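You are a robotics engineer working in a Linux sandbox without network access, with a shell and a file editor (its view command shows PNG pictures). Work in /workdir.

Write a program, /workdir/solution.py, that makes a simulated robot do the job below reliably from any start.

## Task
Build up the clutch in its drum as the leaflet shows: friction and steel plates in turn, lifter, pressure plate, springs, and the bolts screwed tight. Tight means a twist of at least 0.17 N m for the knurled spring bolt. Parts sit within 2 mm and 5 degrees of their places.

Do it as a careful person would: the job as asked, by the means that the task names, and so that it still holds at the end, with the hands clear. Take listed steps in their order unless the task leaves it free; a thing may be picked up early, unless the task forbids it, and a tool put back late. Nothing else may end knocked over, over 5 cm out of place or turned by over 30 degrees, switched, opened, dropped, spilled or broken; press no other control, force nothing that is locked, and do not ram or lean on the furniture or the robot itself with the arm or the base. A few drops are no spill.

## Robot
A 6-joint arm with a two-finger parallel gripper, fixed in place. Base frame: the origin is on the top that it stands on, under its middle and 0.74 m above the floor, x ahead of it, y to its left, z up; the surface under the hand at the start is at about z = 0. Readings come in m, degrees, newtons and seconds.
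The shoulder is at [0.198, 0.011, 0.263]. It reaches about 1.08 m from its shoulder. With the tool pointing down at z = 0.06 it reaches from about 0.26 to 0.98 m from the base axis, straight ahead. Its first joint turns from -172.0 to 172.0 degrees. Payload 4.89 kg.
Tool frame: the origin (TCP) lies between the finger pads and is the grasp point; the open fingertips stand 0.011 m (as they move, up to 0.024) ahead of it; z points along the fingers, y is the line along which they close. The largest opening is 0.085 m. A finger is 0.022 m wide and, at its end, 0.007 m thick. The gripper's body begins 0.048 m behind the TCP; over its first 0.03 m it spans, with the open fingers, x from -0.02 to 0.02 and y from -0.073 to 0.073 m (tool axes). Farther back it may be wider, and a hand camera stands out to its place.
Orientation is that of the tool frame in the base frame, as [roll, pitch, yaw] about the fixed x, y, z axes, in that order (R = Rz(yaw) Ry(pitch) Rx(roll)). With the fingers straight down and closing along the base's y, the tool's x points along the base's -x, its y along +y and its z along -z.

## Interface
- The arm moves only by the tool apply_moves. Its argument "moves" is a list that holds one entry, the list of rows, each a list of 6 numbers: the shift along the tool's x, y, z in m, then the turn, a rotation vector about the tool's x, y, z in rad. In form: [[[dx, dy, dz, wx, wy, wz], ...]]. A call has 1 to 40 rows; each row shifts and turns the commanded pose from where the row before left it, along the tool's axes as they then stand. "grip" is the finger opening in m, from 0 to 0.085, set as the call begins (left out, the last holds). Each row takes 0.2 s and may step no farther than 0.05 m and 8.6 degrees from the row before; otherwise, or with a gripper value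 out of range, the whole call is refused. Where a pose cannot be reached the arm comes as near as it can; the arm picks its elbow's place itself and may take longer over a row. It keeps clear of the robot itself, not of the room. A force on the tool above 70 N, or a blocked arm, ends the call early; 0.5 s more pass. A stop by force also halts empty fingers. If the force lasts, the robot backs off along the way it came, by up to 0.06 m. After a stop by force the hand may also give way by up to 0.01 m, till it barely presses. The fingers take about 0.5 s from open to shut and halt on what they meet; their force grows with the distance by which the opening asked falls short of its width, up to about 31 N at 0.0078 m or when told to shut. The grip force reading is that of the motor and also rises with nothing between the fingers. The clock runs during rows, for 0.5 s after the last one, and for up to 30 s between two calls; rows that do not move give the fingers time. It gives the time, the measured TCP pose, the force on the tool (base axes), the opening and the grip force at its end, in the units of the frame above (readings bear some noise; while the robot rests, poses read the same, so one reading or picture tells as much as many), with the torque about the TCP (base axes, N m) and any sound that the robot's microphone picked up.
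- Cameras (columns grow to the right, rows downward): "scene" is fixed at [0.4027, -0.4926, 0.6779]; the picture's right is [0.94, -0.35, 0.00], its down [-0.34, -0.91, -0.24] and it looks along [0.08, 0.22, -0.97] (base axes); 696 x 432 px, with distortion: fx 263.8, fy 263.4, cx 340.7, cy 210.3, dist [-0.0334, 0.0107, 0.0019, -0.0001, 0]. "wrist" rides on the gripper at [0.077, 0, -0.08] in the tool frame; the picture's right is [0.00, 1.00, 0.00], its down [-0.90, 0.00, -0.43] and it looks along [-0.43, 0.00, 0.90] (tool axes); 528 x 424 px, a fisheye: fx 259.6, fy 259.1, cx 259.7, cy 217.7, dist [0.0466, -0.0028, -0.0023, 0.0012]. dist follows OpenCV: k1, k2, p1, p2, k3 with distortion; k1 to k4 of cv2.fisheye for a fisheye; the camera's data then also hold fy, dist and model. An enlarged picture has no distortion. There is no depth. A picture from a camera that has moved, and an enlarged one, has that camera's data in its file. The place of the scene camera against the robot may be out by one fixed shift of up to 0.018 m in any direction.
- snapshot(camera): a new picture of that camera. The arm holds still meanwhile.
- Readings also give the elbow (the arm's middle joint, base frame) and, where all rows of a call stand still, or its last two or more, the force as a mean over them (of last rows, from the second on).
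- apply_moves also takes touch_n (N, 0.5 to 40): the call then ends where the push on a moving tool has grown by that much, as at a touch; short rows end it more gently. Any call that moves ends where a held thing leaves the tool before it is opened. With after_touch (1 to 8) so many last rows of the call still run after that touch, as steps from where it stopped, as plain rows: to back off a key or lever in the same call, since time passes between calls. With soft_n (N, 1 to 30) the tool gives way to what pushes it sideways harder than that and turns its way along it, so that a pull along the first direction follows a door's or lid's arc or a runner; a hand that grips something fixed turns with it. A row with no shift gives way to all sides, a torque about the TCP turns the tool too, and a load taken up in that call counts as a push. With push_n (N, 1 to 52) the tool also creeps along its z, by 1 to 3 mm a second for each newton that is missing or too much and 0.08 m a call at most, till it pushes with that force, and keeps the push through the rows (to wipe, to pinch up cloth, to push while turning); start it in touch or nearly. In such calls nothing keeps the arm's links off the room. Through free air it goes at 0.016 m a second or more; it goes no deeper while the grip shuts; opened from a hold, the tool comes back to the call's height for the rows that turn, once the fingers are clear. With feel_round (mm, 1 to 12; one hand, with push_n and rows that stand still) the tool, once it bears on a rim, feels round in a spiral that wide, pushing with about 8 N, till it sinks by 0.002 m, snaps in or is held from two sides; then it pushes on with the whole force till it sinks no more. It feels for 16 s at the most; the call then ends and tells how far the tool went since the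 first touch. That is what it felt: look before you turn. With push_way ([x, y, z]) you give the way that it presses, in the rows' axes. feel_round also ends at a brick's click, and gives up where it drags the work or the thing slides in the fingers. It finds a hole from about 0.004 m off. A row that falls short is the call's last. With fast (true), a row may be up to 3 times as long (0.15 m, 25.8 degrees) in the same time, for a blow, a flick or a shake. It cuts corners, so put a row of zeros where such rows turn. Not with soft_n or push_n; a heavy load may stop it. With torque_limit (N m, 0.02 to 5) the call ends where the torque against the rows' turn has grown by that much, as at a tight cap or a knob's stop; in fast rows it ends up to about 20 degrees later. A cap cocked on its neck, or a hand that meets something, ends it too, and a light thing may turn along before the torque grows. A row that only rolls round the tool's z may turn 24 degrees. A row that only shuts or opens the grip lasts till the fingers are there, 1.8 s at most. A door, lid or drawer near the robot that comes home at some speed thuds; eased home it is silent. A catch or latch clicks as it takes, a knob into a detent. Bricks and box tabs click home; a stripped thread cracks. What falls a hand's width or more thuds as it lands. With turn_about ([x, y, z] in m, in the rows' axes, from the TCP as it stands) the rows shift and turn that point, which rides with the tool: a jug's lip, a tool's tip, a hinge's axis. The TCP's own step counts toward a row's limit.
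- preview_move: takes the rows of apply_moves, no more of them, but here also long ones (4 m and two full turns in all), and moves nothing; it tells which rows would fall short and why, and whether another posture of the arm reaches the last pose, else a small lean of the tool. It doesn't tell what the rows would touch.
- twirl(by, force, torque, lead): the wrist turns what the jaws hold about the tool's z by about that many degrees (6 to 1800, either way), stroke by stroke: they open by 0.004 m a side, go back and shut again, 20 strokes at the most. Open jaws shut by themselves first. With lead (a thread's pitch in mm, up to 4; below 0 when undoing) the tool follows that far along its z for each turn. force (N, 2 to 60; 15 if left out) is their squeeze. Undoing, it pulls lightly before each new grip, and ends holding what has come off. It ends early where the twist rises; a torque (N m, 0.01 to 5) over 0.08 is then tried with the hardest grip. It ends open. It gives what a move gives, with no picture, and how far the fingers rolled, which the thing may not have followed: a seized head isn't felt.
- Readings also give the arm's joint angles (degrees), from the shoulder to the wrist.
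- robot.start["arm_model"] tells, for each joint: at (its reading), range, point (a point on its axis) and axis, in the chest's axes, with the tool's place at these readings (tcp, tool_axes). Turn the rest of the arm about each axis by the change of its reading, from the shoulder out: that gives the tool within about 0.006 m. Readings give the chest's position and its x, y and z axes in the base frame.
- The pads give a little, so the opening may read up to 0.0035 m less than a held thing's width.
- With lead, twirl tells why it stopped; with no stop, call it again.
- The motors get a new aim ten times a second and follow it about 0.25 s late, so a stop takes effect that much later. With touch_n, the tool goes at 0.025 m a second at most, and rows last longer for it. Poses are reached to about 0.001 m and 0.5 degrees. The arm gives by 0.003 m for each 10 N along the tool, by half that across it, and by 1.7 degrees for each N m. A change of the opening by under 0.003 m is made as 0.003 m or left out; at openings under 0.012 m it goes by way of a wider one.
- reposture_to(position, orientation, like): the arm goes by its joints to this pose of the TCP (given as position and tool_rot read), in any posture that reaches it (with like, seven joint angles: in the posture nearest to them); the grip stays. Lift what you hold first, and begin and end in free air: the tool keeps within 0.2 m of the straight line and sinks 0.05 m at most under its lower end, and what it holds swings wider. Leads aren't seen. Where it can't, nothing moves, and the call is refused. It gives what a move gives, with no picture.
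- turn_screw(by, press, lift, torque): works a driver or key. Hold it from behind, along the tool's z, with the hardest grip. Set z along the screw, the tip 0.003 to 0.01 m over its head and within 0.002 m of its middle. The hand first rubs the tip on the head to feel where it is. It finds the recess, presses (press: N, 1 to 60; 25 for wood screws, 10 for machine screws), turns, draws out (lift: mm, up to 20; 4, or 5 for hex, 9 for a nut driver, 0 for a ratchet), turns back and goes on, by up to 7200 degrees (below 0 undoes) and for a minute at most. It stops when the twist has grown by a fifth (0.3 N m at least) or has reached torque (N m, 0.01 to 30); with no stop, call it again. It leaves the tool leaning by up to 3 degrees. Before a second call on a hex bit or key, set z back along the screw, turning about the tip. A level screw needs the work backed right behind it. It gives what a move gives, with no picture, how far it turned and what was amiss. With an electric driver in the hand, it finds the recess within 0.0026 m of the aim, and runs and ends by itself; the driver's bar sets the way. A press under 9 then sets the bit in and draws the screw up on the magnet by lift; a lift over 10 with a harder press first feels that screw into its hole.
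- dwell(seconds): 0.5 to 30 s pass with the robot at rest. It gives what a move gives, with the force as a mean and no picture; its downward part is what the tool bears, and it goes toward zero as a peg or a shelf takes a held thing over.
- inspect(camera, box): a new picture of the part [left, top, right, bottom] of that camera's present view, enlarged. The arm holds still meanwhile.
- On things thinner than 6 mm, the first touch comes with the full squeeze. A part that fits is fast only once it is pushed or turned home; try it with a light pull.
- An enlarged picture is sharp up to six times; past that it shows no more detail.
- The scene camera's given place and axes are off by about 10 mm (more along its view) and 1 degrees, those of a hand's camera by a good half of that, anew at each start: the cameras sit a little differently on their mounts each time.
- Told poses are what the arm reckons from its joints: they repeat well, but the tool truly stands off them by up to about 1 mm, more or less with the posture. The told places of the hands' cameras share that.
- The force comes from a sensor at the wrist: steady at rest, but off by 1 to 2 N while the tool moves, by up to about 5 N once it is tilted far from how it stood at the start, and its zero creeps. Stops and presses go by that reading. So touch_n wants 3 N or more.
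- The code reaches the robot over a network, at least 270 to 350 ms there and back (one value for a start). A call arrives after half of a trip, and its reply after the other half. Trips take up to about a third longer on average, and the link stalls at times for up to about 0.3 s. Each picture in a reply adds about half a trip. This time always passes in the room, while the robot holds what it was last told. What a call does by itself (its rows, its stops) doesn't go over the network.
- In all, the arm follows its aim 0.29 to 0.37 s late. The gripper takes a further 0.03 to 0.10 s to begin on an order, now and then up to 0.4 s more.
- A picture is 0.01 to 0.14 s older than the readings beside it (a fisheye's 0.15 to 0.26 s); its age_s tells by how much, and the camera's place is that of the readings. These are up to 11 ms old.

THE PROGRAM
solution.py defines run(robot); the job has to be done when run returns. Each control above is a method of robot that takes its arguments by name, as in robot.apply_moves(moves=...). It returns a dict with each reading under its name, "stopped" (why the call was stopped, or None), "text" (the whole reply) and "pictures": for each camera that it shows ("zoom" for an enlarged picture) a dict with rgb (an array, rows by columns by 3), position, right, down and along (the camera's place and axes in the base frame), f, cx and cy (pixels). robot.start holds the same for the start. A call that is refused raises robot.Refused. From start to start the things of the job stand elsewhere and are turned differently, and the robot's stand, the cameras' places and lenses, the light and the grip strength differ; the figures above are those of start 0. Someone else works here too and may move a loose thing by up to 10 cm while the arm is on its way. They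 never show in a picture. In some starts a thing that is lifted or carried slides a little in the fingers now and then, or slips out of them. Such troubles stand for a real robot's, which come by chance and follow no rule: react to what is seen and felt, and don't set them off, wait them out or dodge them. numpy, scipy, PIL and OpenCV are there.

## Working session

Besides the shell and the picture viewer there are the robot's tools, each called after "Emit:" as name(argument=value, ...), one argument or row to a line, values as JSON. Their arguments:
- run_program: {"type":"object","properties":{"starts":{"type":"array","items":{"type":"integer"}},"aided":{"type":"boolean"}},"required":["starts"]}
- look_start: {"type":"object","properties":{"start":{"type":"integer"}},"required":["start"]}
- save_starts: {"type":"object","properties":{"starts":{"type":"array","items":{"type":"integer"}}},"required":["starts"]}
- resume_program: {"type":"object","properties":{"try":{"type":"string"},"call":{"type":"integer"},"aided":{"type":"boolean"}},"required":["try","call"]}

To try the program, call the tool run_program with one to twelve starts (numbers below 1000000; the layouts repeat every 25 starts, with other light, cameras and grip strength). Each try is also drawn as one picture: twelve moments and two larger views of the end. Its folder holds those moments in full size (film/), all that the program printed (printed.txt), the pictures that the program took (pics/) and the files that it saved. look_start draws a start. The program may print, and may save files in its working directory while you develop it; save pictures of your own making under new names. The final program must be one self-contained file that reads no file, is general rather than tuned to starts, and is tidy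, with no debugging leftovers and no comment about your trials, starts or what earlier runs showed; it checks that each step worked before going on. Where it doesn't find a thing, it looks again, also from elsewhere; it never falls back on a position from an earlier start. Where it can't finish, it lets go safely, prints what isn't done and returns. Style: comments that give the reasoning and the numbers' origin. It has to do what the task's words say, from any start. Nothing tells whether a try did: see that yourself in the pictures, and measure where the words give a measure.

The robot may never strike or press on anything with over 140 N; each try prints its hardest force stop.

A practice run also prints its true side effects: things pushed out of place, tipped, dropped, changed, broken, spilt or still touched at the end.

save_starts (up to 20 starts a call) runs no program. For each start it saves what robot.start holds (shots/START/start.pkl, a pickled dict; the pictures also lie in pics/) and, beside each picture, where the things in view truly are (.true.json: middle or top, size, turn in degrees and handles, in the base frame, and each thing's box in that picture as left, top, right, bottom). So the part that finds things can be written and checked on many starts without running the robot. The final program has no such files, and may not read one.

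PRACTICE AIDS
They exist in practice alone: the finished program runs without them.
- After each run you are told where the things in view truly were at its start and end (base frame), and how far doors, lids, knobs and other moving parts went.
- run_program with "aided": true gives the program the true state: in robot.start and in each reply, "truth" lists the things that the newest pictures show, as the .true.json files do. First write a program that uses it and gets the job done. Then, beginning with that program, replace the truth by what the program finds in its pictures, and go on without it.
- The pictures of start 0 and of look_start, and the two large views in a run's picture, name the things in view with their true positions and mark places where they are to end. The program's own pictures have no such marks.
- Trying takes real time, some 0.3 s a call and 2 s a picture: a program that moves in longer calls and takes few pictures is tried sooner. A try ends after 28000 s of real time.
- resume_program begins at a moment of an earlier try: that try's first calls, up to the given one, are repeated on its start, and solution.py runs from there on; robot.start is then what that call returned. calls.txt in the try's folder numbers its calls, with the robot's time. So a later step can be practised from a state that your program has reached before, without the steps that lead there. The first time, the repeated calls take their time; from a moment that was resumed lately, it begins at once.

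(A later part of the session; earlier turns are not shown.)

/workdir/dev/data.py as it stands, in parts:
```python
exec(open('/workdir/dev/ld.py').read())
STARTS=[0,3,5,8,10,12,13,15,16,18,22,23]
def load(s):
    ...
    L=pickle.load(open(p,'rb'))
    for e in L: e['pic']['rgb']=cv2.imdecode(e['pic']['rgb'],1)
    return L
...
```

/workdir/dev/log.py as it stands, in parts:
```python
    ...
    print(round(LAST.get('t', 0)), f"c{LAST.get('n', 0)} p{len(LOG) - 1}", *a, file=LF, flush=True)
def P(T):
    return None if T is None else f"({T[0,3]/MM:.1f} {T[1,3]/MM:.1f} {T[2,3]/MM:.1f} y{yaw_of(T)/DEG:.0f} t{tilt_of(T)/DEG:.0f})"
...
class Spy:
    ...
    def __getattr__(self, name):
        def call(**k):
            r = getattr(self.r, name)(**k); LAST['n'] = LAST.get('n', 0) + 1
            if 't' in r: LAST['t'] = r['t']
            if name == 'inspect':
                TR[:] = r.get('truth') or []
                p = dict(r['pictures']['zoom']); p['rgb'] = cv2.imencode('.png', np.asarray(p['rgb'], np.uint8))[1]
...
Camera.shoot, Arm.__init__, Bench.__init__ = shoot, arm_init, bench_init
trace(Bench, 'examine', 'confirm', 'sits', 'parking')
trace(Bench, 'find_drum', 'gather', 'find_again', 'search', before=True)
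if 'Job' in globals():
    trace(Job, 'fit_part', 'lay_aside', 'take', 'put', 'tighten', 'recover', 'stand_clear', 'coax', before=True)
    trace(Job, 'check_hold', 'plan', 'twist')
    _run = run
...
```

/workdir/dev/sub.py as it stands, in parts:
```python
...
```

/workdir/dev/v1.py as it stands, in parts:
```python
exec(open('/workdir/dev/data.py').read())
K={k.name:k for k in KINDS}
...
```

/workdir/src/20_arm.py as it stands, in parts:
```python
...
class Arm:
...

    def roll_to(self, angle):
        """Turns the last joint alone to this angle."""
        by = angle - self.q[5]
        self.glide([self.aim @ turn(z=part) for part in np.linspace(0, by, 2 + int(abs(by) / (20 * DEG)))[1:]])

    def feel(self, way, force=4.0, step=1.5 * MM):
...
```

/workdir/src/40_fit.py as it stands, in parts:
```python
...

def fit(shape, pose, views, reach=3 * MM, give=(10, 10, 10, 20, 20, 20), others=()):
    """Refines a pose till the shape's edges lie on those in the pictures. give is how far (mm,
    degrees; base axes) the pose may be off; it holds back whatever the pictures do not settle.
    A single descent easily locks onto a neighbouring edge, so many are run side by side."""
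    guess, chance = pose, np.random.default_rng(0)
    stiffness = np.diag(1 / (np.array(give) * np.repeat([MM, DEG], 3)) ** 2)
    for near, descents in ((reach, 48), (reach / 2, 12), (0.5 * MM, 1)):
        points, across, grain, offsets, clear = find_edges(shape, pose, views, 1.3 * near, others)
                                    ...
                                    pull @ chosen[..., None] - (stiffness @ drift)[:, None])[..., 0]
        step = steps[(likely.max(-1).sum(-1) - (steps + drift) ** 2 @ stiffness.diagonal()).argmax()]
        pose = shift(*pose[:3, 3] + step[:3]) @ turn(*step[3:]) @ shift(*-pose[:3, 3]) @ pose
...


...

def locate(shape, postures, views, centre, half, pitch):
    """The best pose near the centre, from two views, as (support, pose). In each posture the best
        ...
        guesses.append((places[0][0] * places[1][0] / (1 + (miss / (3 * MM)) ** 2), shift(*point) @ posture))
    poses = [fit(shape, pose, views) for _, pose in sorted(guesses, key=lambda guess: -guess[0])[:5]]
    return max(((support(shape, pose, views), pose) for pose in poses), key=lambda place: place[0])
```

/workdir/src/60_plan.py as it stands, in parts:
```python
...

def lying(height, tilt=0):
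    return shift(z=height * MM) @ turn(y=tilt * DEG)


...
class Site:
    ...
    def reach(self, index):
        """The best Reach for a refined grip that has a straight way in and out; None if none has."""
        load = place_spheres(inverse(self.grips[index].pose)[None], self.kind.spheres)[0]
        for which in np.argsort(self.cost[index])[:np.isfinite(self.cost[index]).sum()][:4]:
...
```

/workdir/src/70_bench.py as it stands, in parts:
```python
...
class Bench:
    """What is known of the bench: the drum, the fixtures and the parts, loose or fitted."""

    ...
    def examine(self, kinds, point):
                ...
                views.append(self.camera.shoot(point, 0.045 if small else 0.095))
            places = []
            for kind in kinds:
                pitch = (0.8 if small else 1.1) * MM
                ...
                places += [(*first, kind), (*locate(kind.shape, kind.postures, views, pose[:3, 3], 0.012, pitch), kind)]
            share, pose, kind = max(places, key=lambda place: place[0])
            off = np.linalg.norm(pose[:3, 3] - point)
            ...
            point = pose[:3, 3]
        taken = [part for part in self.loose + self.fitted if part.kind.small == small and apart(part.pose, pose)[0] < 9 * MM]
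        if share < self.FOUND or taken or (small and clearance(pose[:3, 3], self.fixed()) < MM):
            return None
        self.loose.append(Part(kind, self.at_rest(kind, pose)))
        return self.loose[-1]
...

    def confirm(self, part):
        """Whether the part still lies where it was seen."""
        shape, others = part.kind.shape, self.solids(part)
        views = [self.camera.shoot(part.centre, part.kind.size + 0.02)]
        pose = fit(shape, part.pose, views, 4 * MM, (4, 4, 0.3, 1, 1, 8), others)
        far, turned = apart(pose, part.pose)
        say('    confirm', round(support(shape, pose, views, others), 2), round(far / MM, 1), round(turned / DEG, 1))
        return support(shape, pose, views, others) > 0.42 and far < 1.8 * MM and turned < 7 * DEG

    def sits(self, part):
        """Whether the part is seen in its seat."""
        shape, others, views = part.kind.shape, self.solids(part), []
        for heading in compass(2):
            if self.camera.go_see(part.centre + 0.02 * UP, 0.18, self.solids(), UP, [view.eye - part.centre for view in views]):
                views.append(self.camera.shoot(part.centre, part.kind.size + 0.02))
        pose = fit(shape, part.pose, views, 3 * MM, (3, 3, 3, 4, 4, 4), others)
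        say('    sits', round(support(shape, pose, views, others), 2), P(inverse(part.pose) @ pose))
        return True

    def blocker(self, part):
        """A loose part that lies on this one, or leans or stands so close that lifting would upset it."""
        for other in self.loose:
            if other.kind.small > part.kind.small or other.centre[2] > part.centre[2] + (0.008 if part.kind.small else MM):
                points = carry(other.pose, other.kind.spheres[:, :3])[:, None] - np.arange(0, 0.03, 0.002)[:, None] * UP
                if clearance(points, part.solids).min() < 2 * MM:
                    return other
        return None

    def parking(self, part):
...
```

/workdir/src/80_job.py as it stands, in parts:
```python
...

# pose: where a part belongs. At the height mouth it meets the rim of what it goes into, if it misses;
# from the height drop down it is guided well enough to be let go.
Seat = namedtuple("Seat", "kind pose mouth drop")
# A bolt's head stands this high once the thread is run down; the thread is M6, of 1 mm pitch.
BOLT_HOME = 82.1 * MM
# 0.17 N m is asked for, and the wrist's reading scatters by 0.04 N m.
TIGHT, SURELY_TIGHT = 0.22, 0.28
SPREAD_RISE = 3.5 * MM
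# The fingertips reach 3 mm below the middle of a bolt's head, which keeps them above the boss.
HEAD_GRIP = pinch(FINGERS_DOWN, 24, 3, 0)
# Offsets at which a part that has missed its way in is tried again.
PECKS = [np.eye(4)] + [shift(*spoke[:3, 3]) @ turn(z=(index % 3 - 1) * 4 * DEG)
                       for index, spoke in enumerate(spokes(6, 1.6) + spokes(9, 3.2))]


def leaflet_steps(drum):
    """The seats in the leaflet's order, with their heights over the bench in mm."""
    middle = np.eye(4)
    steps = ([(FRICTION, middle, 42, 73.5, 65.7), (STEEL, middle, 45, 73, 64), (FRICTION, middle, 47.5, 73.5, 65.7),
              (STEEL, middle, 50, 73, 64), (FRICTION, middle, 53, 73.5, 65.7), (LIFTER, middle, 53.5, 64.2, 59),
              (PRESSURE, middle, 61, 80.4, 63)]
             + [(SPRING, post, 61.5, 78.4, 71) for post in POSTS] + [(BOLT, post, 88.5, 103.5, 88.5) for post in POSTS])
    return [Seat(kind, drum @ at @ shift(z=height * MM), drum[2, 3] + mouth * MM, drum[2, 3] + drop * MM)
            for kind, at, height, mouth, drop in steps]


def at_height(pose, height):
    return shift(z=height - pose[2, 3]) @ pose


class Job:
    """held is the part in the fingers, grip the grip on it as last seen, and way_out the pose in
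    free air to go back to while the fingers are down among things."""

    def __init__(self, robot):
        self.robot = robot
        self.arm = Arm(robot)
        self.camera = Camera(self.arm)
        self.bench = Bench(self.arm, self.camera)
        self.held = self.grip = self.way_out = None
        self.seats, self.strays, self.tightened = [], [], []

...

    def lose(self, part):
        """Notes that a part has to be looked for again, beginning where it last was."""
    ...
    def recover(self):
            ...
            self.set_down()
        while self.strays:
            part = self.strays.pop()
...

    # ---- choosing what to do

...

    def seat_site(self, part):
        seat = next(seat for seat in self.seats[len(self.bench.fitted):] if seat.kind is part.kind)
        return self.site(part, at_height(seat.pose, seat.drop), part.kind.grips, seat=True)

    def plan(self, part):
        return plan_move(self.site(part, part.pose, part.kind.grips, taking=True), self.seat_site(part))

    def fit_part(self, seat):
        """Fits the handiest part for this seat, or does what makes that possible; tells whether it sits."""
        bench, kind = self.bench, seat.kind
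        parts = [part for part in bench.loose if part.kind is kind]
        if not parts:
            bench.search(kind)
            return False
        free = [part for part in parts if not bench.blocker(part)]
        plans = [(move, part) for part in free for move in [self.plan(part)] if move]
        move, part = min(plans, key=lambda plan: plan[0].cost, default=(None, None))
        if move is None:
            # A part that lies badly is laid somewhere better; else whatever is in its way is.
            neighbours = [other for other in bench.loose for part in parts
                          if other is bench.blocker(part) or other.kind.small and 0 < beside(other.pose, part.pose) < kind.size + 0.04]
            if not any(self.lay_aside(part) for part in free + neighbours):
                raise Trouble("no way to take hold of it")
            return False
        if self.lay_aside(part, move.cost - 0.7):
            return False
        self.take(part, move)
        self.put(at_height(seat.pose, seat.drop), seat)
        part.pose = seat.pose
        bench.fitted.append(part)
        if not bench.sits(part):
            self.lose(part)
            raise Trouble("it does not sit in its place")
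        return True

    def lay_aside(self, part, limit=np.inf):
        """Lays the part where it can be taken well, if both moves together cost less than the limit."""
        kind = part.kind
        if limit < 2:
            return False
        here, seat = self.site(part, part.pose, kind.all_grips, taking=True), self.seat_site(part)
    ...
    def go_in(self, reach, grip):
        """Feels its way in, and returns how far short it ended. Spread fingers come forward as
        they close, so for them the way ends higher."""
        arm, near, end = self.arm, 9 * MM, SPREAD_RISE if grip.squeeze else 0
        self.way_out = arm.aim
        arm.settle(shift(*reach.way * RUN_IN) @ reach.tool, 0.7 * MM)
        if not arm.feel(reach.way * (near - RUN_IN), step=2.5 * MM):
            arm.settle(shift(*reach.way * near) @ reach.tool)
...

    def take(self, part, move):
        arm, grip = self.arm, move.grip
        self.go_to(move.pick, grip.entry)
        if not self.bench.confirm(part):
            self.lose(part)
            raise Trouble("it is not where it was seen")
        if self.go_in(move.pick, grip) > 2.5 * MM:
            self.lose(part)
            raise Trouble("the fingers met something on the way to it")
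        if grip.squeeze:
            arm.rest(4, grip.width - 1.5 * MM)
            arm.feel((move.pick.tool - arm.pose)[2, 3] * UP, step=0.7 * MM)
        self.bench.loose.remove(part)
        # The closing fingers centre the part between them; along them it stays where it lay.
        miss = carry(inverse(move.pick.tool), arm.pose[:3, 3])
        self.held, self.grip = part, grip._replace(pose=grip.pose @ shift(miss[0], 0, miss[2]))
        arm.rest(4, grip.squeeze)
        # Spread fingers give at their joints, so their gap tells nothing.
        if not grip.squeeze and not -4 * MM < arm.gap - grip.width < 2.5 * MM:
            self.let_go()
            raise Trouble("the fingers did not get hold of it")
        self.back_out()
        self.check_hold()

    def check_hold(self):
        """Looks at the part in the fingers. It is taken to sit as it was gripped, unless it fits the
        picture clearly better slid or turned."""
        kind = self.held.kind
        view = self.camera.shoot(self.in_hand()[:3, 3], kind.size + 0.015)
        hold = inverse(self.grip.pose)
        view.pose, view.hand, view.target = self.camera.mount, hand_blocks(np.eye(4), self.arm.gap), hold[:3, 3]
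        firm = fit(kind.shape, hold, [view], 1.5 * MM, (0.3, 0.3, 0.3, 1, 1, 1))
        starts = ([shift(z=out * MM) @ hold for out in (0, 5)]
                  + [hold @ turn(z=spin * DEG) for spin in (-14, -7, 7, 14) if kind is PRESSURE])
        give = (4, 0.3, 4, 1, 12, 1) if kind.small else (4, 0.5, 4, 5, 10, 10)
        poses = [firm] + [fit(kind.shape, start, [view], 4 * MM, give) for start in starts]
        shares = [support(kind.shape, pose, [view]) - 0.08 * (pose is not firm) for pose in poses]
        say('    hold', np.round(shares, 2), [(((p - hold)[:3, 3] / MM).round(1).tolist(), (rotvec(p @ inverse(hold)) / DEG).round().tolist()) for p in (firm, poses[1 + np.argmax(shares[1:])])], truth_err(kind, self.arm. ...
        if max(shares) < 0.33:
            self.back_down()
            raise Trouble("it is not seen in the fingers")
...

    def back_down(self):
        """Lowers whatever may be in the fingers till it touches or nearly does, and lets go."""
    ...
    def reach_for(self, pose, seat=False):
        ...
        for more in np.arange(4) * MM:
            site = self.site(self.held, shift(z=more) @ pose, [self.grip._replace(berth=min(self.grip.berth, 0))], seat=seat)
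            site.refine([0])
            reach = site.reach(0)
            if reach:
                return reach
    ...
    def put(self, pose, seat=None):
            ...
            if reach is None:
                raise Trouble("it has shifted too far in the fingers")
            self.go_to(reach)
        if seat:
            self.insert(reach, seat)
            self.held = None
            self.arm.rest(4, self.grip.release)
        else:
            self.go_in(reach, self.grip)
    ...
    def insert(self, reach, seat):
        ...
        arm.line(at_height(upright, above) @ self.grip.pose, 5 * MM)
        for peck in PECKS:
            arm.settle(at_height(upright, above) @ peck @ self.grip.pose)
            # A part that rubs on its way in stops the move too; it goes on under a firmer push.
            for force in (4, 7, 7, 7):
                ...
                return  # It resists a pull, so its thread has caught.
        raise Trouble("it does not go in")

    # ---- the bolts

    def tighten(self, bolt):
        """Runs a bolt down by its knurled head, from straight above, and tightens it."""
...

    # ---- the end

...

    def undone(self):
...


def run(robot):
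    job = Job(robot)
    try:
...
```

```bash
cd /workdir && cat > /tmp/e.py <<'EOF'
import sys; sys.path.insert(0,'/workdir/dev')
from sub import *
# ---- fit: one-picture refit, occluders in locate
sub('40', '''def fit(shape, pose, views, reach=3 * MM, give=(10, 10, 10, 20, 20, 20), others=()):
    """Refines a pose till the shape's edges lie on those in the pictures. give is how far (mm,
    degrees; base axes) the pose may be off; it holds back whatever the pictures do not settle.
    A single descent easily locks onto a neighbouring edge, so many are run side by side."""
    guess, chance = pose, np.random.default_rng(0)
    stiffness = np.diag(1 / (np.array(give) * np.repeat([MM, DEG], 3)) ** 2)
''', '''def fit(shape, pose, views, reach=3 * MM, give=(10, 10, 10, 20, 20, 20), others=(), frame=np.eye(4)):
    """Refines a pose till the shape's edges lie on those in the pictures. give is how far (mm,
    degrees; the frame's axes) the pose may be off; it holds back whatever the pictures do not
    settle. A single descent easily locks onto a neighbouring edge, so many are run side by side."""
    guess, chance = pose, np.random.default_rng(0)
    axes = np.kron(np.eye(2), frame[:3, :3]) / (np.array(give) * np.repeat([MM, DEG], 3))
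    stiffness = axes @ axes.T
''')
sub('40', "(likely.max(-1).sum(-1) - (steps + drift) ** 2 @ stiffness.diagonal())", "(likely.max(-1).sum(-1) - (((steps + drift) @ axes) ** 2).sum(-1))")
sub('40', "def locate(shape, postures, views, centre, half, pitch):", "def locate(shape, postures, views, centre, half, pitch, others):")
sub('40', '''    poses = [fit(shape, pose, views) for _, pose in sorted(guesses, key=lambda guess: -guess[0])[:5]]
    return max(((support(shape, pose, views), pose)''', '''    poses = [fit(shape, pose, views, others=others) for _, pose in sorted(guesses, key=lambda guess: -guess[0])[:5]]
    return max(((support(shape, pose, views, others), pose)''')
# ---- bench
cut('70', '''            places = []
            for kind in kinds:''', '''            share, pose, kind = max(places''', '''            places, pitch = [], (0.8 if small else 1.1) * MM
            screens = DRUM.at(self.drum)[1:] + [solid for part in self.fitted for solid in part.solids]
            for kind in kinds:
                first = locate(kind.shape, kind.postures, views, point, 0.02, pitch, screens)
                again = locate(kind.shape, kind.postures, views, first[1][:3, 3], 0.012, pitch, screens)
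                places += [(*first, kind), (*again, kind)]
''')
cut('70', '''        taken = [part for part in self.loose + self.fitted if part.kind.small''', '''        self.loose.append(Part(kind''', '''        known = (any(part.kind.small == small and apart(part.pose, pose)[0] < 9 * MM for part in self.loose)
                 or any(part.kind is kind and apart(part.pose, pose)[0] < 4 * MM for part in self.fitted))
        if share < self.FOUND or known or (small and clearance(pose[:3, 3], self.fixed()) < MM):
            return None
''')
cut('70', '''    def confirm(self, part):''', '''    def blocker(''', '''    def confirm(self, part):
        """Whether the part still lies where it was seen."""
        shape, others = part.kind.shape, self.solids(part)
        view = self.camera.shoot(part.centre, part.kind.size + 0.02)
        sight = along(view.eye, unit(part.centre - view.eye))
        pose = fit(shape, part.pose, [view], 4 * MM, (4, 4, 0.25, 2, 2, 6), others, sight)
        far, turned = apart(pose, part.pose)
        say('    confirm', round(support(shape, pose, [view], others), 2), round(far / MM, 1), round(turned / DEG, 1))
        return support(shape, pose, [view], others) > 0.42 and far < 2.2 * MM and turned < 7 * DEG

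    def review(self, parts):
        """Looks into the drum from two sides, and returns those of the parts that are not in their places."""
        middle, views, amiss = self.drum[:3, 3] + 0.065 * UP, [], []
        for _ in range(2):
            if not self.camera.go_see(middle + 0.02 * UP, 0.17, self.solids(), UP, [view.eye - middle for view in views]):
                raise Trouble("the camera does not get a look into the drum")
            views.append(self.camera.shoot(middle, 0.078))
        for part in parts:
            shape, others = part.kind.shape, self.solids(part)
            pose = fit(shape, part.pose, views, 3 * MM, (3, 3, 3, 4, 4, 4), others)
            share = support(shape, pose, views, others)
            say('    sits', part.kind.name, round(share, 2), P(inverse(part.pose) @ pose), truth_err(part.kind, part.pose))
            # Half of a spring is hidden in its cup, and its coils fray its outline.
            if share < (0.3 if part.kind is SPRING else 0.5) or not part.kind.agrees(pose, part.pose):
                amiss.append(part)
        return amiss

''')
sub('60', '''

def lying(''', '''
    def agrees(self, seen, seat):
        """Whether a part seen in this pose is in that seat. Within a seat's own play and the error of
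        sight it can only be fully home; one that hangs on something is 8 mm higher or more."""
        tilt = min(tilt_of(seen @ same) for same in self.same)
        far, slant = (4.5, 10) if self.small else (2.3, 2.5)
        return apart(seen, seat)[0] < far * MM and tilt < slant * DEG


def lying(''')
sub('60', '''        """The best Reach for a refined grip that has a straight way in and out; None if none has."""
''', '''        """The best Reach for a grip that has a straight way in and out; None if none has."""
        self.refine([index])
''')
# ---- job
cut('80', '''# pose: where a part belongs.''', '''def at_height(''', '''# A bolt's head stands this high once the thread is run down; the thread is M6, of 1 mm pitch.
BOLT_HOME = 82.1 * MM
# 0.17 N m is asked for. Where the grip is strong enough, the bolts get half as much again.
TIGHT, SURELY_TIGHT = 0.175, 0.26
# Spread fingers come forward by up to this much as they close.
SPREAD_RISE = 3.5 * MM
# The fingertips reach 3 mm below the middle of a bolt's head, which keeps them above the boss.
HEAD_GRIP = pinch(FINGERS_DOWN, 24, 3, 0)
# Open fingertips 3 mm over two teeth of a steel plate.
PRESS_GRIP = pinch(FINGERS_DOWN, 85, -4, 0, play=0)
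# Where a part that has missed its way in is tried next: mm along the pads, where it may have slid,
# mm across them, and degrees.
PECKS = [(0, 0, 0), (1.5, 0, 4), (-1.5, 0, -4), (0, 1.4, 0), (0, -1.4, 0), (3, 0, -4), (-3, 0, 4),
         (1.8, 1.6, 0), (-1.8, -1.6, 0), (1.8, -1.6, 0), (-1.8, 1.6, 0), (4.5, 0, 0), (-4.5, 0, 0)]


class Seat:
    """Where a part belongs. At the height mouth it meets the rim of what it goes into, if it misses;
    from the height drop down it is guided well enough to be let go. Heights are in mm over the bench."""

    def __init__(self, kind, foot, height, mouth, drop):
        self.kind, self.pose = kind, foot @ shift(z=height * MM)
        self.mouth, self.drop = foot[2, 3] + mouth * MM, foot[2, 3] + drop * MM
        self.part, self.tight = None, False
        self.tries = self.twists = 0


def leaflet_steps(drum):
    """The seats in the leaflet's order."""
    return ([Seat(FRICTION, drum, 42, 73.5, 66.5), Seat(STEEL, drum, 45, 73, 65), Seat(FRICTION, drum, 47.2, 73.5, 66.5),
             Seat(STEEL, drum, 50, 73, 65), Seat(FRICTION, drum, 52.5, 73.5, 66.5),
             Seat(LIFTER, drum, 53.8, 64.2, 59), Seat(PRESSURE, drum, 61, 80.4, 63)]
            + [Seat(SPRING, drum @ post, 61.5, 78.4, 71) for post in POSTS]
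            + [Seat(BOLT, drum @ post, 88.5, 103.5, 88.5) for post in POSTS])


''')
cut('80', '''        self.seats, self.strays, self.tightened''', '''    def lose(self''', '''        self.seats, self.strays = [], []
        self.reviewed = True

    def empty_seats(self):
        return [seat for seat in self.seats if seat.part not in self.bench.fitted]

    def work(self):
        """Always does the first thing that is not done yet, clearing up after each mishap."""
        self.bench.survey()
        self.seats = leaflet_steps(self.bench.drum)
        for _ in range(25):
            try:
                while self.step():
                    pass
                return
            except (Trouble, self.robot.Refused) as trouble:
                print(f"Setback: {trouble}.")
                if isinstance(trouble, Slipped) and self.held:
                    self.lose(self.held)

    def step(self):
        """Does one more thing; tells whether there was one left that is worth a try."""
        self.recover()
        for seat in self.empty_seats()[:1]:
            seat.tries += 1
            if seat.tries <= 10:
                self.fill(seat)
            return seat.tries <= 10
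        # All three bolts are started before any is tightened.
        for seat in self.seats:
            if seat.kind is BOLT and not seat.tight and seat.twists < 3:
                seat.twists += 1
                self.tighten(seat)
                return True
        return False

''')
cut('80', '''        while self.strays:''', '''    # ---- choosing''', '''        if not self.reviewed:
            # After any work at the drum, the top part on its axis and on each post is checked.
            fitted = self.bench.fitted
            tops = [part for index, part in enumerate(fitted)
                    if all(beside(part.pose, later.pose) > MM for later in fitted[index + 1:])]
            for part in self.bench.review(tops):
                print(f"Setback: a {part.kind.name} is not in its place.")
                self.lose(part)
            self.reviewed = True
        while self.strays:
            part = self.strays.pop()
            over_drum = beside(part.pose, self.bench.drum) < 0.065
            self.bench.find_again(part.kind, np.r_[part.centre[:2], min(part.centre[2], 0.075 if over_drum else 0.016)])

''')
cut('80', '''    def seat_site(self, part):''', '''    def lay_aside(''', '''    def seat_site(self, part):
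        seat = next(seat for seat in self.empty_seats() if seat.kind is part.kind)
        return self.site(part, at_height(seat.pose, seat.drop), part.kind.grips, seat=True)

    def plan(self, part):
        return plan_move(self.site(part, part.pose, part.kind.grips, taking=True), self.seat_site(part))

    def fill(self, seat):
        """Fits the handiest part for this seat, or does what makes that possible."""
        bench, kind = self.bench, seat.kind
        parts = [part for part in bench.loose if part.kind is kind]
        if not parts:
            return bench.search(kind)
        for part in parts:
            if kind.agrees(part.pose, seat.pose):
                return self.note_fitted(part, seat)
            if kind is STEEL and beside(part.pose, seat.pose) < 4 * MM and part.centre[2] < seat.drop:
                self.coax(part, seat)
                return self.note_fitted(part, seat)
        free = [part for part in parts if not bench.blocker(part)]
        plans = [(move, part) for part in free for move in [self.plan(part)] if move]
        move, part = min(plans, key=lambda plan: plan[0].cost, default=(None, None))
        if move is None:
            # A part that lies badly is laid somewhere better; else whatever is in its way is.
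            neighbours = [other for other in bench.loose for part in parts if other is bench.blocker(part)
                          or other.kind.small and 0 < beside(other.pose, part.pose) < kind.size + 0.04]
            if not any(self.lay_aside(part) for part in free + neighbours):
                for part in parts:
                    self.lose(part)
                raise Trouble(f"no way to take hold of a {kind.name}")
        elif not self.lay_aside(part, move.cost - 0.7):
            self.take(part, move)
            self.put(at_height(seat.pose, seat.drop), seat)

    def note_fitted(self, part, seat):
        """Counts the part as fitted, until the look that is now due says otherwise."""
        if part in self.bench.loose:
            self.bench.loose.remove(part)
        self.bench.fitted.append(part)
        part.pose, seat.part, seat.tight, self.reviewed = seat.pose, part, False, False

''')
sub('80', '''        """Feels its way in, and returns how far short it ended. Spread fingers come forward as
        they close, so for them the way ends higher."""''', '''        """Feels its way in, and returns how far short it ended."""''')
cut('80', '''    def take(self, part, move):''', '''    def back_down(''', '''    def take(self, part, move):
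        arm, grip, name = self.arm, move.grip, part.kind.name
        self.go_to(move.pick, grip.entry)
        if not self.bench.confirm(part):
            self.lose(part)
            raise Trouble(f"a {name} is not where it was seen")
        if self.go_in(move.pick, grip) > 2.5 * MM:
            self.lose(part)
            raise Trouble(f"the fingers met something on the way to a {name}")
        rise = 0
        if grip.squeeze:
            arm.rest(4, grip.width - 1.5 * MM)
            arm.feel((move.pick.tool - arm.pose)[2, 3] * UP, step=0.7 * MM)
            rise = fingertip(grip.width) - fingertip(OPEN)
        # The fingers centre the part between them; along them it stays where it lay.
        miss = carry(inverse(move.pick.tool), arm.pose[:3, 3])
        self.held, self.grip = part, grip._replace(pose=grip.pose @ shift(miss[0], 0, miss[2] + rise))
        self.bench.loose.remove(part)
        arm.rest(4, grip.squeeze)
        # Spread fingers give at their joints, so their gap tells nothing.
        if not grip.squeeze and not -4 * MM < arm.gap - grip.width < 2.5 * MM:
            self.let_go()
            raise Trouble(f"the fingers did not get hold of a {name}")
        self.back_out()
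        self.check_hold()

    def check_hold(self):
        """Looks at the part in the fingers. It is taken to sit as it was gripped, unless it fits the
        picture clearly better slid or turned. One picture hardly tells how far off a small thing is,
        so that is left as it was."""
        kind = self.held.kind
        view = self.camera.shoot(self.in_hand()[:3, 3], kind.size + 0.015)
        hold = inverse(self.grip.pose)
        view.pose, view.hand, view.target = self.camera.mount, hand_blocks(np.eye(4), self.arm.gap), hold[:3, 3]
        sight = turn(y=np.arctan2(*(hold[:3, 3] - view.eye)[::2]))
        firm = fit(kind.shape, hold, [view], 1.5 * MM, (0.3, 0.1, 0.1, 0.5, 0.5, 0.5), frame=sight)
        starts = ([shift(*sight[:3, 0] * out * MM) @ hold for out in (0, 4, -4)]
                  + [hold @ turn(z=spin * DEG) for spin in (-14, -7, 7, 14) if kind is PRESSURE])
        give = (4, 0.1, 0.15, 0.5, 4, 0.5) if kind.small else (4, 0.2, 2, 5, 5, 5)
        poses = [firm] + [fit(kind.shape, start, [view], 3 * MM, give, frame=sight) for start in starts]
        shares = [support(kind.shape, pose, [view], slack=0.6 * MM) - 0.15 * (pose is not firm) for pose in poses]
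        say('    hold', np.round(shares, 2), ((poses[np.argmax(shares)] - hold)[:3, 3] / MM).round(1), (rotvec(poses[np.argmax(shares)] @ inverse(hold)) / DEG).round(), truth_err(kind, self.arm.pose @ hold), truth_err(kind, self.arm.pose @ poses[np.argmax(shares)]), P(self.arm.pose @ poses[np.argmax(shares)])); LOG[-1].update(hold=hold, kind=kind.name)
        if max(shares) < 0.3:
            self.back_down()
            raise Trouble(f"the {kind.name} is not seen in the fingers")
        self.grip = self.grip._replace(pose=inverse(poses[np.argmax(shares)]))

''')
cut('80', '''            site = self.site(self.held, shift(z=more)''', '''            if reach:''', '''            grip = self.grip._replace(berth=min(self.grip.berth, 0))
            reach = self.site(self.held, shift(z=more) @ pose, [grip], seat=seat).reach(0)
''')
sub('80', '''raise Trouble("it has shifted too far in the fingers")''', '''raise Trouble(f"the {self.held.kind.name} has shifted too far in the fingers")''')
sub('80', '''            self.insert(reach, seat)
            self.held = None
''', '''            self.insert(reach, seat)
            self.note_fitted(self.held, seat)
            self.held = None
''')
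sub('80', '''        self.way_out = arm.aim
        upright = reach.tool @ inverse(self.grip.pose)
''', '''        self.way_out, self.reviewed = arm.aim, False
        upright = reach.tool @ inverse(self.grip.pose)
        across = unit(reach.tool[:3, 1] * [1, 1, 0])
''')
sub('80', '''        for peck in PECKS:
            arm.settle(at_height(upright, above) @ peck @ self.grip.pose)
''', '''        for x, y, spin in PECKS:
            aside = shift(*(x * np.cross(across, UP) + y * across) * MM)
            arm.settle(aside @ at_height(upright, above) @ turn(z=0 if seat.kind.small else spin * DEG) @ self.grip.pose)
''')
sub('80', '''        raise Trouble("it does not go in")
''', '''        raise Trouble(f"the {seat.kind.name} does not go in")

    def approach(self, part, grip):
        """Brings the empty fingers straight down to a part in the drum."""
        reach = self.site(part, level(part.pose), [grip], seat=True).reach(0)
        if reach is None:
            raise Trouble(f"the hand does not get at the {part.kind.name}")
        self.go_to(reach, grip.entry)
        self.reviewed = False
        return reach, self.go_in(reach, grip)

    def coax(self, plate, seat):
        """A steel plate that lies on top of the hub's splines leaves no room for a grip. Two
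        fingertips press on it and steer it round till it drops."""
        arm = self.arm
        self.approach(plate, PRESS_GRIP)
        arm.feel(-6 * MM * UP)
        home = (shift(*(seat.pose - plate.pose)[:2, 3]) @ arm.aim
                @ turn(z=wrap(yaw_of(plate.pose) - yaw_of(seat.pose), 45 * DEG)))
        stops = [arm.aim] + [home @ turn(z=spin * DEG) for spin in (0, 4, -4, 0)]
        arm.follow([arm.aim] * 5 + [pose for a, b in zip(stops, stops[1:]) for pose in straight(a, b, MM, 1.5 * DEG)],
                   push_n=8)
''')
cut('80', '''    def tighten(self, bolt):''', '''    # ---- the end''', '''    def tighten(self, seat):
        """Runs a bolt down by its knurled head, from straight above, and tightens it."""
        arm, bolt = self.arm, seat.part
        reach, short = self.approach(bolt, HEAD_GRIP)
        if short > 3 * MM:
            raise Trouble("the fingers met something on the way to a bolt's head")
        roll = arm.q[5]
        # It takes six turns; the rest is for a thread that is slow to catch.
        for turns in (5, 2, 2, 1):
            arm.note(self.robot.twirl(by=360 * turns, force=15, torque=0.17, lead=1))
            say('      twirl', arm.reply["fingers rolled"], arm.reply["strokes"], round((arm.q[5] - roll) / DEG), arm.reply["stopped"])
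            stiff = arm.reply["stopped"]
            bolt.pose = at_height(bolt.pose, max(bolt.centre[2] - arm.reply["fingers rolled"] / 360 * MM,
                                                 self.bench.drum[2, 3] + BOLT_HOME))
            arm.roll_to(roll, HEAD_GRIP.entry)
            arm.settle(at_height(reach.tool, (bolt.pose @ HEAD_GRIP.pose)[2, 3]), 0.6 * MM)
            if stiff and self.twist() > TIGHT:
                bolt.pose, seat.tight = at_height(bolt.pose, self.bench.drum[2, 3] + BOLT_HOME), True
                return
        raise Trouble("a bolt does not get tight")

    def twist(self):
        """Turns the bolt on with the hardest grip, as twirl stops at the first peak of the torque.
        Returns the twist that the bolt bore: a mean, for the pads stick and slip on the knurling."""
        arm, borne = self.arm, [0.0] * 4
        for _ in range(2):
            arm.roll_to(min(arm.q[5], arm.kin.limits[5, 1] - 200 * DEG))
            idle = arm.reply["ft_torque"][2]
            arm.rest(4, 0)
            for _ in range(10):
                arm.follow([arm.aim @ turn(z=20 * DEG)] * 2)
                borne.append(arm.reply["ft_torque"][2] - idle)
                if np.mean(borne[-5:]) > SURELY_TIGHT:
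                    break
            say('      tw', np.round(borne[4:], 2), arm.force, arm.reply['finger_force'])
            arm.rest(4, HEAD_GRIP.entry)
            if np.mean(borne[-5:]) > SURELY_TIGHT:
                return np.mean(borne[-5:])
        return np.mean(borne[-9:])

''')
cut('80', '''    def undone(self):''', None, '''    def undone(self):
        todo = ([f"fitting a {seat.kind.name}" for seat in self.empty_seats()]
                + ["tightening a bolt" for seat in self.seats if seat.kind is BOLT and not seat.tight])
        return todo if self.seats else ["all of the clutch"]


def run(robot):
    job = Job(robot)
    try:
        job.work()
    except (Trouble, robot.Refused) as trouble:
        print(f"Stopped: {trouble}.")
    job.stand_clear()
    print(f"Not done: {', '.join(job.undone())}." if job.undone() else "The clutch is built up and its bolts are tight.")
''')
sub('20', '''    def roll_to(self, angle):''', '''    def roll_to(self, angle, grip=None):''')
sub('20', "(20 * DEG)))[1:]])\n", "(20 * DEG)))[1:]], grip)\n")
D='/workdir/dev/log.py'
sub(D, "trace(Bench, 'examine', 'confirm', 'sits', 'parking')", "trace(Bench, 'examine')")
sub(D, "'fit_part', 'lay_aside', 'take', 'put', 'tighten', 'recover', 'stand_clear', 'coax', before=True)", "'take', 'put', 'tighten', 'set_down', 'back_down', 'stand_clear', 'coax', before=True)")
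sub(D, "trace(Job, 'check_hold', 'plan', 'twist')", "trace(Job, 'plan', 'twist')")
sub(D, "            if 't' in r: LAST['t'] = r['t']\n", "            if 't' in r: LAST['t'] = r['t']\n            if LAST.get('t', 0) > LAST.get('cap', 2500): raise SystemError('time cap')\n")
sub(D, "def P(T):", "_print = print\ndef print(*a, **k):\n    _print(*a, **k)\n    if 'file' not in k: say('PRINT', *a)\ndef P(T):")
EOF
python /tmp/e.py && cat build.sh dev/ld.py && cat > dev/holdt.py <<'EOF'
# replays check_hold offline on logged pictures; optional injected error of the nominal hold
exec(open('/workdir/dev/data.py').read())
import sys, types
K={k.name:k for k in KINDS}
def terr(kind,pose,TR):
    key = {'spring': 'clutch spring'}.get(kind.name, kind.name)
    c = carry(pose, [0, 0, {'bolt': -0.0105, 'lifter': 0.001,'pressure plate':-0.0005}.get(kind.name, 0)])
    T = [t for t in TR if key in t['name']]
    if not T: return None
    t = min(T, key=lambda t: np.linalg.norm(t['centre'] - c)); return (c-t['centre'])/MM
LOG=[{}]; OUT=[]
def say(*a): OUT.append(a)
def truth_err(k,p): return ''
def P(T): return ''
inj=np.array([float(x) for x in sys.argv[1].split(',')])
R={}
for d in sys.argv[2:]:
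    L=load(d+'/L.pkl')
    for i,e in enumerate(L['L'] if isinstance(L,dict) else L):
        if 'hold' not in e: continue
        kind=K[e['kind']]
        v=View(e['pic'],e['fix'],hand_blocks(e['tool'],e['gap']),e['target'])
        j=Job.__new__(Job); j.arm=types.SimpleNamespace(pose=e['tool'],gap=e['gap'])
        j.camera=types.SimpleNamespace(shoot=lambda *a:v,mount=inverse(e['tool'])@v.pose)
        e0=terr(kind,e['tool']@e['hold'],e['truth'])
        if e0 is None: continue
        hold=e['hold'] if np.linalg.norm(e0)<1.5 else inverse(e['tool'])@shift(*-e0*MM)@e['tool']@e['hold']
        h=shift(*inj[:3]*MM)@hold; h[:3,:3]=turn(y=inj[3]*DEG)[:3,:3]@h[:3,:3]
        j.held=Part(kind,None); j.grip=kind.grips[0]._replace(pose=inverse(h)); j.back_down=lambda:None
        try: j.check_hold()
        except Trouble: R.setdefault(kind.name,[]).append((np.nan,)*4); continue
        got=inverse(j.grip.pose)
        R.setdefault(kind.name,[]).append((apart(got,hold)[0]/MM,np.arccos(np.clip(got[:3,2]@hold[:3,2],-1,1))/DEG,OUT[-1][1][0],OUT[-1][1][1:].max()))
for k,r in R.items():
    r=np.array(r); print(f'{k:15}',len(r),'lost',np.isnan(r[:,0]).sum(),*[f'{n} {np.nanpercentile(r[:,c],[0,50,90,100]).round(2 if c>1 else 1)}' for c,n in enumerate(('mm','deg','firm','free'))])
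EOF
python - <<'EOF'
import sys; sys.path.insert(0,'/workdir/dev')
from sub import *
sub('/workdir/dev/data.py', "for e in L: e['pic']", "for e in (L['L'] if isinstance(L,dict) else L): e['pic']")
EOF
for inj in 0,0,0,0 0,0,4,0 3,0,0,0 0,0,0,10; do echo $inj; OMP_NUM_THREADS=1 python dev/holdt.py $inj runs/029_start{3,4,6}; done
```

```text
#!/bin/sh
cd /workdir; cat src/*.py $1 > solution.py && python -m pyflakes solution.py 2>/dev/null; python -c "import runpy; runpy.run_path('/workdir/solution.py')"; rm -f log.txt
import os,pickle,time,sys,json,glob
exec(''.join(open(f'/workdir/src/{f}').read() for f in sorted(os.listdir('/workdir/src'))))
np.set_printoptions(suppress=True,linewidth=200,legacy='1.25')
0,0,0,0
friction plate  18 lost 0 mm [0.1 0.4 1.3 1.7] deg [0.1 0.3 0.5 0.6] firm [0.72 0.83 0.87 0.88] free [0.69 0.72 0.74 0.75]
steel plate     12 lost 0 mm [0.1 0.4 1.5 1.5] deg [0.1 0.3 0.6 0.6] firm [0.56 0.93 0.96 0.96] free [0.78 0.81 0.83 0.84]
lifter          6 lost 0 mm [0.1 0.4 0.6 0.8] deg [0.1 0.2 0.4 0.5] firm [0.7  0.86 0.91 0.91] free [0.54 0.72 0.76 0.76]
pressure plate  6 lost 0 mm [0.2 0.4 1.3 1.5] deg [0.1 0.4 0.9 1.1] firm [0.57 0.81 0.89 0.91] free [0.68 0.72 0.75 0.76]
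spring          18 lost 0 mm [0.  0.3 0.7 0.9] deg [0.1 0.2 0.3 2.3] firm [0.39 0.75 0.91 0.95] free [0.25 0.62 0.77 0.8 ]
bolt            21 lost 0 mm [0.  0.4 0.7 1.1] deg [0.  0.1 0.6 0.9] firm [0.62 0.85 0.95 0.97] free [0.52 0.7  0.81 0.82]
0,0,4,0
friction plate  18 lost 0 mm [0.2 0.9 1.6 1.7] deg [0.  0.3 0.6 0.6] firm [0.43 0.57 0.64 0.7 ] free [0.69 0.72 0.74 0.75]
steel plate     12 lost 0 mm [0.3 0.7 1.5 1.6] deg [0.  0.2 0.6 0.6] firm [0.27 0.53 0.66 0.75] free [0.78 0.81 0.83 0.84]
lifter          6 lost 0 mm [3.4 3.5 3.5 3.5] deg [0.6 1.  1.4 1.6] firm [0.38 0.47 0.86 0.89] free [0.59 0.72 0.76 0.76]
pressure plate  6 lost 0 mm [0.3 0.7 1.4 1.5] deg [0.1 0.4 0.6 0.6] firm [0.33 0.46 0.53 0.54] free [0.69 0.72 0.74 0.76]
spring          18 lost 1 mm [3.2 3.3 3.6 3.7] deg [0.3 1.9 3.5 4.8] firm [0.11 0.38 0.53 0.62] free [0.42 0.6  0.71 0.74]
bolt            21 lost 0 mm [3.1 3.3 3.5 4.1] deg [0.  1.8 2.6 3.1] firm [0.22 0.49 0.62 0.69] free [0.5  0.71 0.8  0.81]
3,0,0,0
friction plate  18 lost 0 mm [0.1 0.8 1.5 1.7] deg [0.  0.2 0.6 0.6] firm [0.31 0.47 0.55 0.61] free [0.69 0.72 0.74 0.75]
steel plate     12 lost 0 mm [0.4 0.7 1.5 1.6] deg [0.  0.2 0.5 0.6] firm [0.33 0.44 0.49 0.72] free [0.78 0.81 0.83 0.84]
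lifter          6 lost 0 mm [1.5 1.6 1.7 1.8] deg [0.2 0.5 0.7 0.7] firm [0.34 0.44 0.49 0.49] free [0.51 0.69 0.73 0.73]
pressure plate  6 lost 0 mm [0.3 0.7 1.4 1.5] deg [0.1 0.4 0.8 1.1] firm [0.27 0.45 0.53 0.56] free [0.68 0.72 0.75 0.76]
spring          18 lost 1 mm [1.7 1.8 1.9 2.4] deg [0.1 1.6 5.1 5.2] firm [0.12 0.39 0.53 0.76] free [0.39 0.62 0.79 0.82]
bolt            21 lost 0 mm [1.6 1.9 2.4 3.5] deg [0.1 1.3 2.6 3.9] firm [0.22 0.46 0.67 0.73] free [0.47 0.67 0.78 0.79]
0,0,0,10
friction plate  18 lost 0 mm [0.6 1.9 4.6 5.5] deg [ 1.   2.1  6.6 10.5] firm [0.28 0.33 0.41 0.43] free [0.41 0.53 0.64 0.65]
steel plate     12 lost 0 mm [0.4 1.  3.9 4.8] deg [0.  1.1 5.4 7.1] firm [0.2  0.31 0.36 0.37] free [0.4  0.73 0.82 0.83]
lifter          6 lost 0 mm [0.5 0.6 0.9 0.9] deg [0.3 5.2 9.8 9.8] firm [0.57 0.7  0.76 0.77] free [0.49 0.72 0.76 0.76]
pressure plate  6 lost 0 mm [0.3 0.7 1.5 1.5] deg [0.1 0.4 1.  1.3] firm [0.26 0.43 0.49 0.51] free [0.68 0.7  0.74 0.76]
spring          18 lost 2 mm [0.1 0.9 1.9 2. ] deg [ 0.3  9.4 10.4 11.3] firm [0.22 0.44 0.75 0.88] free [0.44 0.61 0.71 0.76]
bolt            21 lost 0 mm [0.1 0.4 0.8 1.2] deg [ 0.1  4.4 10.  10. ] firm [0.36 0.64 0.76 0.9 ] free [0.49 0.66 0.81 0.82]
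```

```bash
cd /workdir && cat dev/plant.py && ls shots | tr '\n' ' ' && python - <<'EOF'
import pickle
s=pickle.load(open('/workdir/shots/3/start.pkl','rb')); print({k:(v if k not in('pictures','text','arm_model') else '...') for k,v in s.items()})
EOF
```

```text
exec(open('/workdir/dev/data.py').read())
FX={**pickle.load(open('dev/fx0.pkl','rb')),**pickle.load(open('dev/fx1.pkl','rb'))}
KK=dict(fri=FRICTION,ste=STEEL,pre=PRESSURE,lif=LIFTER,spr=SPRING,bol=BOLT)
O=[o for k in KK for o in pickle.load(open(f'dev/loc_{k}.pkl','rb'))]
class R: pass
for s in map(int,sys.argv[1:]):
    R.start=pickle.load(open(f'shots/{s}/start.pkl','rb')); arm=Arm(R); D=CAL[s][0]; F=FX[s]
    fixed=ROBOT_STAND+[BENCH_TOP]+DRUM.at(D)+LEAFLET.at(F[0])+[b.moved(F[0]) for b in BACKGROUND]+[x for f,p in zip(LOW_FIXTURES,F[1:]) for x in f.at(p)]
    P=[o for o in O if o['s']==s]; out=[]
    for o in P:
        k=KK[o['k']]; pose=along(o['P'][:3,3],o['P'][:3,2]) if k.small else level(shift(z=dict(fri=15.75,ste=15,pre=17)[o['k']]*MM-o['P'][2,3])@o['P'])
        ks=list(KK); oth=[x for p in P if p is not o and (ks.index(p['k'])>=3 or not k.small) for x in KK[p['k']].shape.at(p['P'])]
        fitted=[]
        if o['k'] in('spr','bol'): fitted=PRESSURE_SHAPE.at(D@shift(z=.061))+[x for i in (0,1) for x in SPRING_SHAPE.at(D@POSTS[i]@shift(z=.0615))]
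        if o['k']=='bol': fitted+=[x for i in (0,1) for x in BOLT_SHAPE.at(D@POSTS[i]@shift(z=.0885))]+SPRING_SHAPE.at(D@POSTS[2]@shift(z=.0615))
        goal=D@(POSTS[2] if o['k'] in('spr','bol') else np.eye(4))@shift(z=dict(fri=65.7,ste=64,pre=62,lif=59,spr=71,bol=88.5)[o['k']]*MM)
        t=time.time(); W=fixed+oth+fitted
        m=plan_move(Site(arm,k,pose,k.grips,W,True),Site(arm,k,goal,k.grips,W,False))
        ln=lambda T:int(round(np.arccos(-T[2,2].clip(-1,1))/DEG))
        if m is None:
            t1=time.time()-t; spot=shift(*carry(F[0],[0,-0.42,0])) if s!=13 else shift(.3,-.5); spot=shift(*unit(np.r_[D[:2,3],0])*0.56); txt=[]
            for rest in k.rests:
                g=shift(z=0.014*(o['k'] in 'fri ste'))@spot@turn(z=1.0)@rest; W2=[BENCH_TOP]
                a=plan_move(Site(arm,k,pose,k.all_grips,W,True),Site(arm,k,g,k.all_grips,W2,False)); b=plan_move(Site(arm,k,g,k.grips,W2,True),Site(arm,k,goal,k.grips,W,False))
                txt.append([f"{x.cost:.1f} w{x.grip.width/MM:.0f} {ln(x.pick.tool)}/{ln(x.place.tool)} s{x.pick.side}" if x else None for x in (a,b)])
            print('   ',s,o['k'],round(o['tilt']),(pose[:3,3]/MM).round(),round(t1),round(time.time()-t),txt)
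        if os.environ.get('V'): out.append(f"{o['k']}({round(o['tilt'])}) "+(f"{m.cost:.1f} w{m.grip.width/MM:.0f} {ln(m.pick.tool)}/{ln(m.place.tool)}{'v' if m.place.tool[2,0]<-0.1 else ''}{' F'+str(m.pick.side)+str(m.place.side) if min(m.pick.side,m.place.side)<0 else ''}" if m else 'NONE')+(f" {time.time()-t:.0f}s" if time.time()-t>3 else ''))
    print(s,' | '.join(out))
0 1 10 11 12 13 14 15 16 17 18 19 2 20 21 22 23 24 25 26 3 4 5 6 7 8 9 {'stopped': None, 'text': '...', 't': 0.0, 'position': [0.5175, 0.343, 0.374], 'tool_rot': [-180.0, -0.1, 179.9], 'contact_force': [0.0, 0.0, 0.0], 'ft_torque': [0.0, 0.0, 0.0], 'finger_gap': 0.0852, 'finger_force': 0.0, 'joint angles': [23.3, 9.5, 0.0, 90.2, 99.6, 90.0, 23.4], 'elbow': [0.121, 0.034, 0.6819], 'chest position': [0.0, 0.0001, 0.2631], 'chest axes': [[1.0, -0.0002, 0.0], [0.0002, 1.0, 0.0], [0.0, 0.0, 1.0]], 'pictures': '...', 'arm_model': '...'}
```

```bash
cd /workdir && cat > dev/mock.py <<'EOF'
# whole job on a kinematic mock; layouts from old survey data (number) or from a run folder
exec(open('/workdir/dev/data.py').read())
import traceback
KK=dict(fri=FRICTION,ste=STEEL,pre=PRESSURE,lif=LIFTER,spr=SPRING,bol=BOLT)
VERB=os.environ.get('V')
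def say(*a): pass
def P(T): return f"({T[0,3]/MM:.0f} {T[1,3]/MM:.0f} {T[2,3]/MM:.0f} t{tilt_of(T)/DEG:.0f})"
class Mock:
    class Refused(Exception): pass
    def __init__(s,start):
        s.start=start; a=Arm(s); s.kin=a.kin; s.pose=a.pose; s.side=a.side; s.gap=a.gap; s.t=0; s.turns=0; s.flips=0
    def rep(s,**k):
        lim=s.kin.limits.copy(); s.kin.limits+=np.array([-3,3])*DEG
        q=s.kin.joints(s.pose,s.side)[0]; s.kin.limits=lim
        assert np.isfinite(q).all(),'unreachable'
        return dict(dict(stopped=None,t=s.t,position=s.pose[:3,3].tolist(),tool_rot=Rotation.from_matrix(s.pose[:3,:3]).as_euler('xyz',degrees=True),contact_force=[0,0,0],ft_torque=[0,0,0.3*(s.gap<0.03)],finger_gap=s.gap,finger_force=0,**{'joint angles':np.insert(q/DEG,2,0)}),**k)
    def apply_moves(s,moves,grip=None,**k):
        assert 1<=len(moves[0])<=40
        for r in moves[0]:
            roll=np.linalg.norm(r[:5])<1e-9
            assert np.linalg.norm(r[:3])<=0.05 and np.linalg.norm(r[3:])<=(24 if roll else 8.6)*DEG,r
            s.pose=s.pose@shift(*r[:3])@turn(*r[3:]); s.t+=0.2
        s.t+=1
        if grip is not None: s.gap=grip if grip else (J.grip.width if J.held else 0.024)
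        return s.rep()
    def reposture_to(s,position,orientation,like):
        s.pose=shift(*position); s.pose[:3,:3]=Rotation.from_euler('xyz',orientation,degrees=True).as_matrix(); s.side=np.sign(like[5]); s.flips+=1; s.t+=3
        return s.rep()
    def twirl(s,by,**k):
        s.turns+=by/360; stop=s.turns>6; s.t+=by/13
        if stop: s.turns=0
        return s.rep(stopped='rose' if stop else None,strokes=1,**{'fingers rolled':by})
def survey(b):
    b.arm.line(shift(z=max(0.34-b.arm.pose[2,3],0))@b.arm.pose,0.02)
    if S.isdigit():
        s=int(S); F={**pickle.load(open('dev/fx0.pkl','rb')),**pickle.load(open('dev/fx1.pkl','rb'))}[s]
        b.drum,b.leaflet,b.fixtures=CAL[s][0],F[0],dict(zip(LOW_FIXTURES,F[1:]))
        b.loose=[Part(KK[k],b.at_rest(KK[k],o['P'])) for k in KK for o in pickle.load(open(f'dev/loc_{k}.pkl','rb')) if o['s']==s]
    else:
        L=pickle.load(open(S+'/L.pkl','rb')); b.drum,b.leaflet,b.fixtures=L['drum'],L['leaflet'],{LOW_FIXTURES[i]:p for i,p in L['fixtures'].items()}
        parts=next((e['parts'] for e in L['L'] if 'confirm' in e.get('by',[])),L['parts'])
        b.loose=[Part(KK[n[:3]],p) for n,p,f in parts]
    print('  missing',[k.name for k in KINDS if b.missing(k)]) if len(b.loose)<13 else 0
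def review(b,parts):
    m=b.drum[:3,3]+0.085*UP; E=[]
    for _ in range(2):
        assert b.camera.go_see(m,0.17,b.solids(),UP,E); E.append((b.arm.pose@b.camera.mount)[:3,3]-m)
    return []
_lose=Job.lose
def lose(j,part):
    _lose(j,part); j.strays.pop(); part.pose=j.bench.at_rest(part.kind,shift(z=-SPREAD_RISE*bool(j.grip and j.grip.squeeze and 0))@part.pose); j.bench.loose.append(part)
def search(b,kind):
    p=Part(kind,b.drum); p.pose=next(b.parking(p))[0]; b.loose.append(p)
_take=Job.take
ln=lambda T:int(round(np.arccos(-T[2,2].clip(-1,1))/DEG))
def take(j,part,m):
    aside=traceback.extract_stack()[-2].name=='lay_aside'
    if VERB or aside or m.cost>2.5: OUT.append(f"{'*' if aside else ''}{part.kind.name[:3]}{P(part.pose)} {m.cost:.1f} w{m.grip.width/MM:.0f} {ln(m.pick.tool)}/{ln(m.place.tool)}")
    _take(j,part,m)
Bench.survey,Bench.review,Bench.confirm,Bench.search,Job.check_hold,Job.lose,Job.take=survey,review,lambda *a:True,search,lambda j:None,lose,take
for S in sys.argv[1:]:
    n=int(S.split('start')[-1])%25; OUT=[]; t=time.time()
    R=Mock(pickle.load(open(f'shots/{n}/start.pkl','rb'))); J=Job(R)
    try: J.work(); J.stand_clear()
    except Exception: traceback.print_exc(limit=-4)
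    print(S,'undone',len(J.undone()),'t',round(R.t),'flips',R.flips,'cpu',round(time.time()-t),' | '.join(OUT),flush=True)
EOF
export OMP_NUM_THREADS=1; (timeout 550 python dev/mock.py 0 3 5 8 10 12 > /tmp/a.txt 2>&1 &  timeout 550 python dev/mock.py 13 15 16 18 22 23 > /tmp/b.txt 2>&1; wait); cat /tmp/a.txt /tmp/b.txt | uniq -c | cut -c1-600
```

```text
     10 Setback: no free way for the arm.
      1 0 undone 16 t 2 flips 0 cpu 546 
      1   missing ['bolt']
     10 Setback: no way to take hold of a spring.
      1 13 undone 7 t 535 flips 10 cpu 275 *lif(368 -116 19 t0) 1.0 w12 10/10
     25 Setback: no free way for the arm.
      1 15 undone 5 t 530 flips 4 cpu 68 spr(627 -226 8 t90) 2.6 w16 40/50 | *bol(707 -251 6 t179) 2.4 w24 61/30
      1 16 undone 0 t 1401 flips 2 cpu 34 *ste(994 -331 15 t0) 1.8 w13 20/20 | *ste(997 -163 15 t0) 1.7 w13 10/10 | *bol(194 -180 12 t90) 1.4 w24 20/20
      1 18 undone 0 t 1355 flips 0 cpu 75 *lif(279 334 10 t110) 1.3 w12 0/0 | lif(75 434 10 t110) 2.7 w21 60/50 | spr(218 484 15 t59) 2.9 w16 13/60 | *bol(473 104 12 t90) 0.6 w24 0/0
     10 Setback: no free way for the arm.
      1 22 undone 9 t 385 flips 4 cpu 70 *ste(217 -62 15 t0) 2.5 w13 20/20
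```

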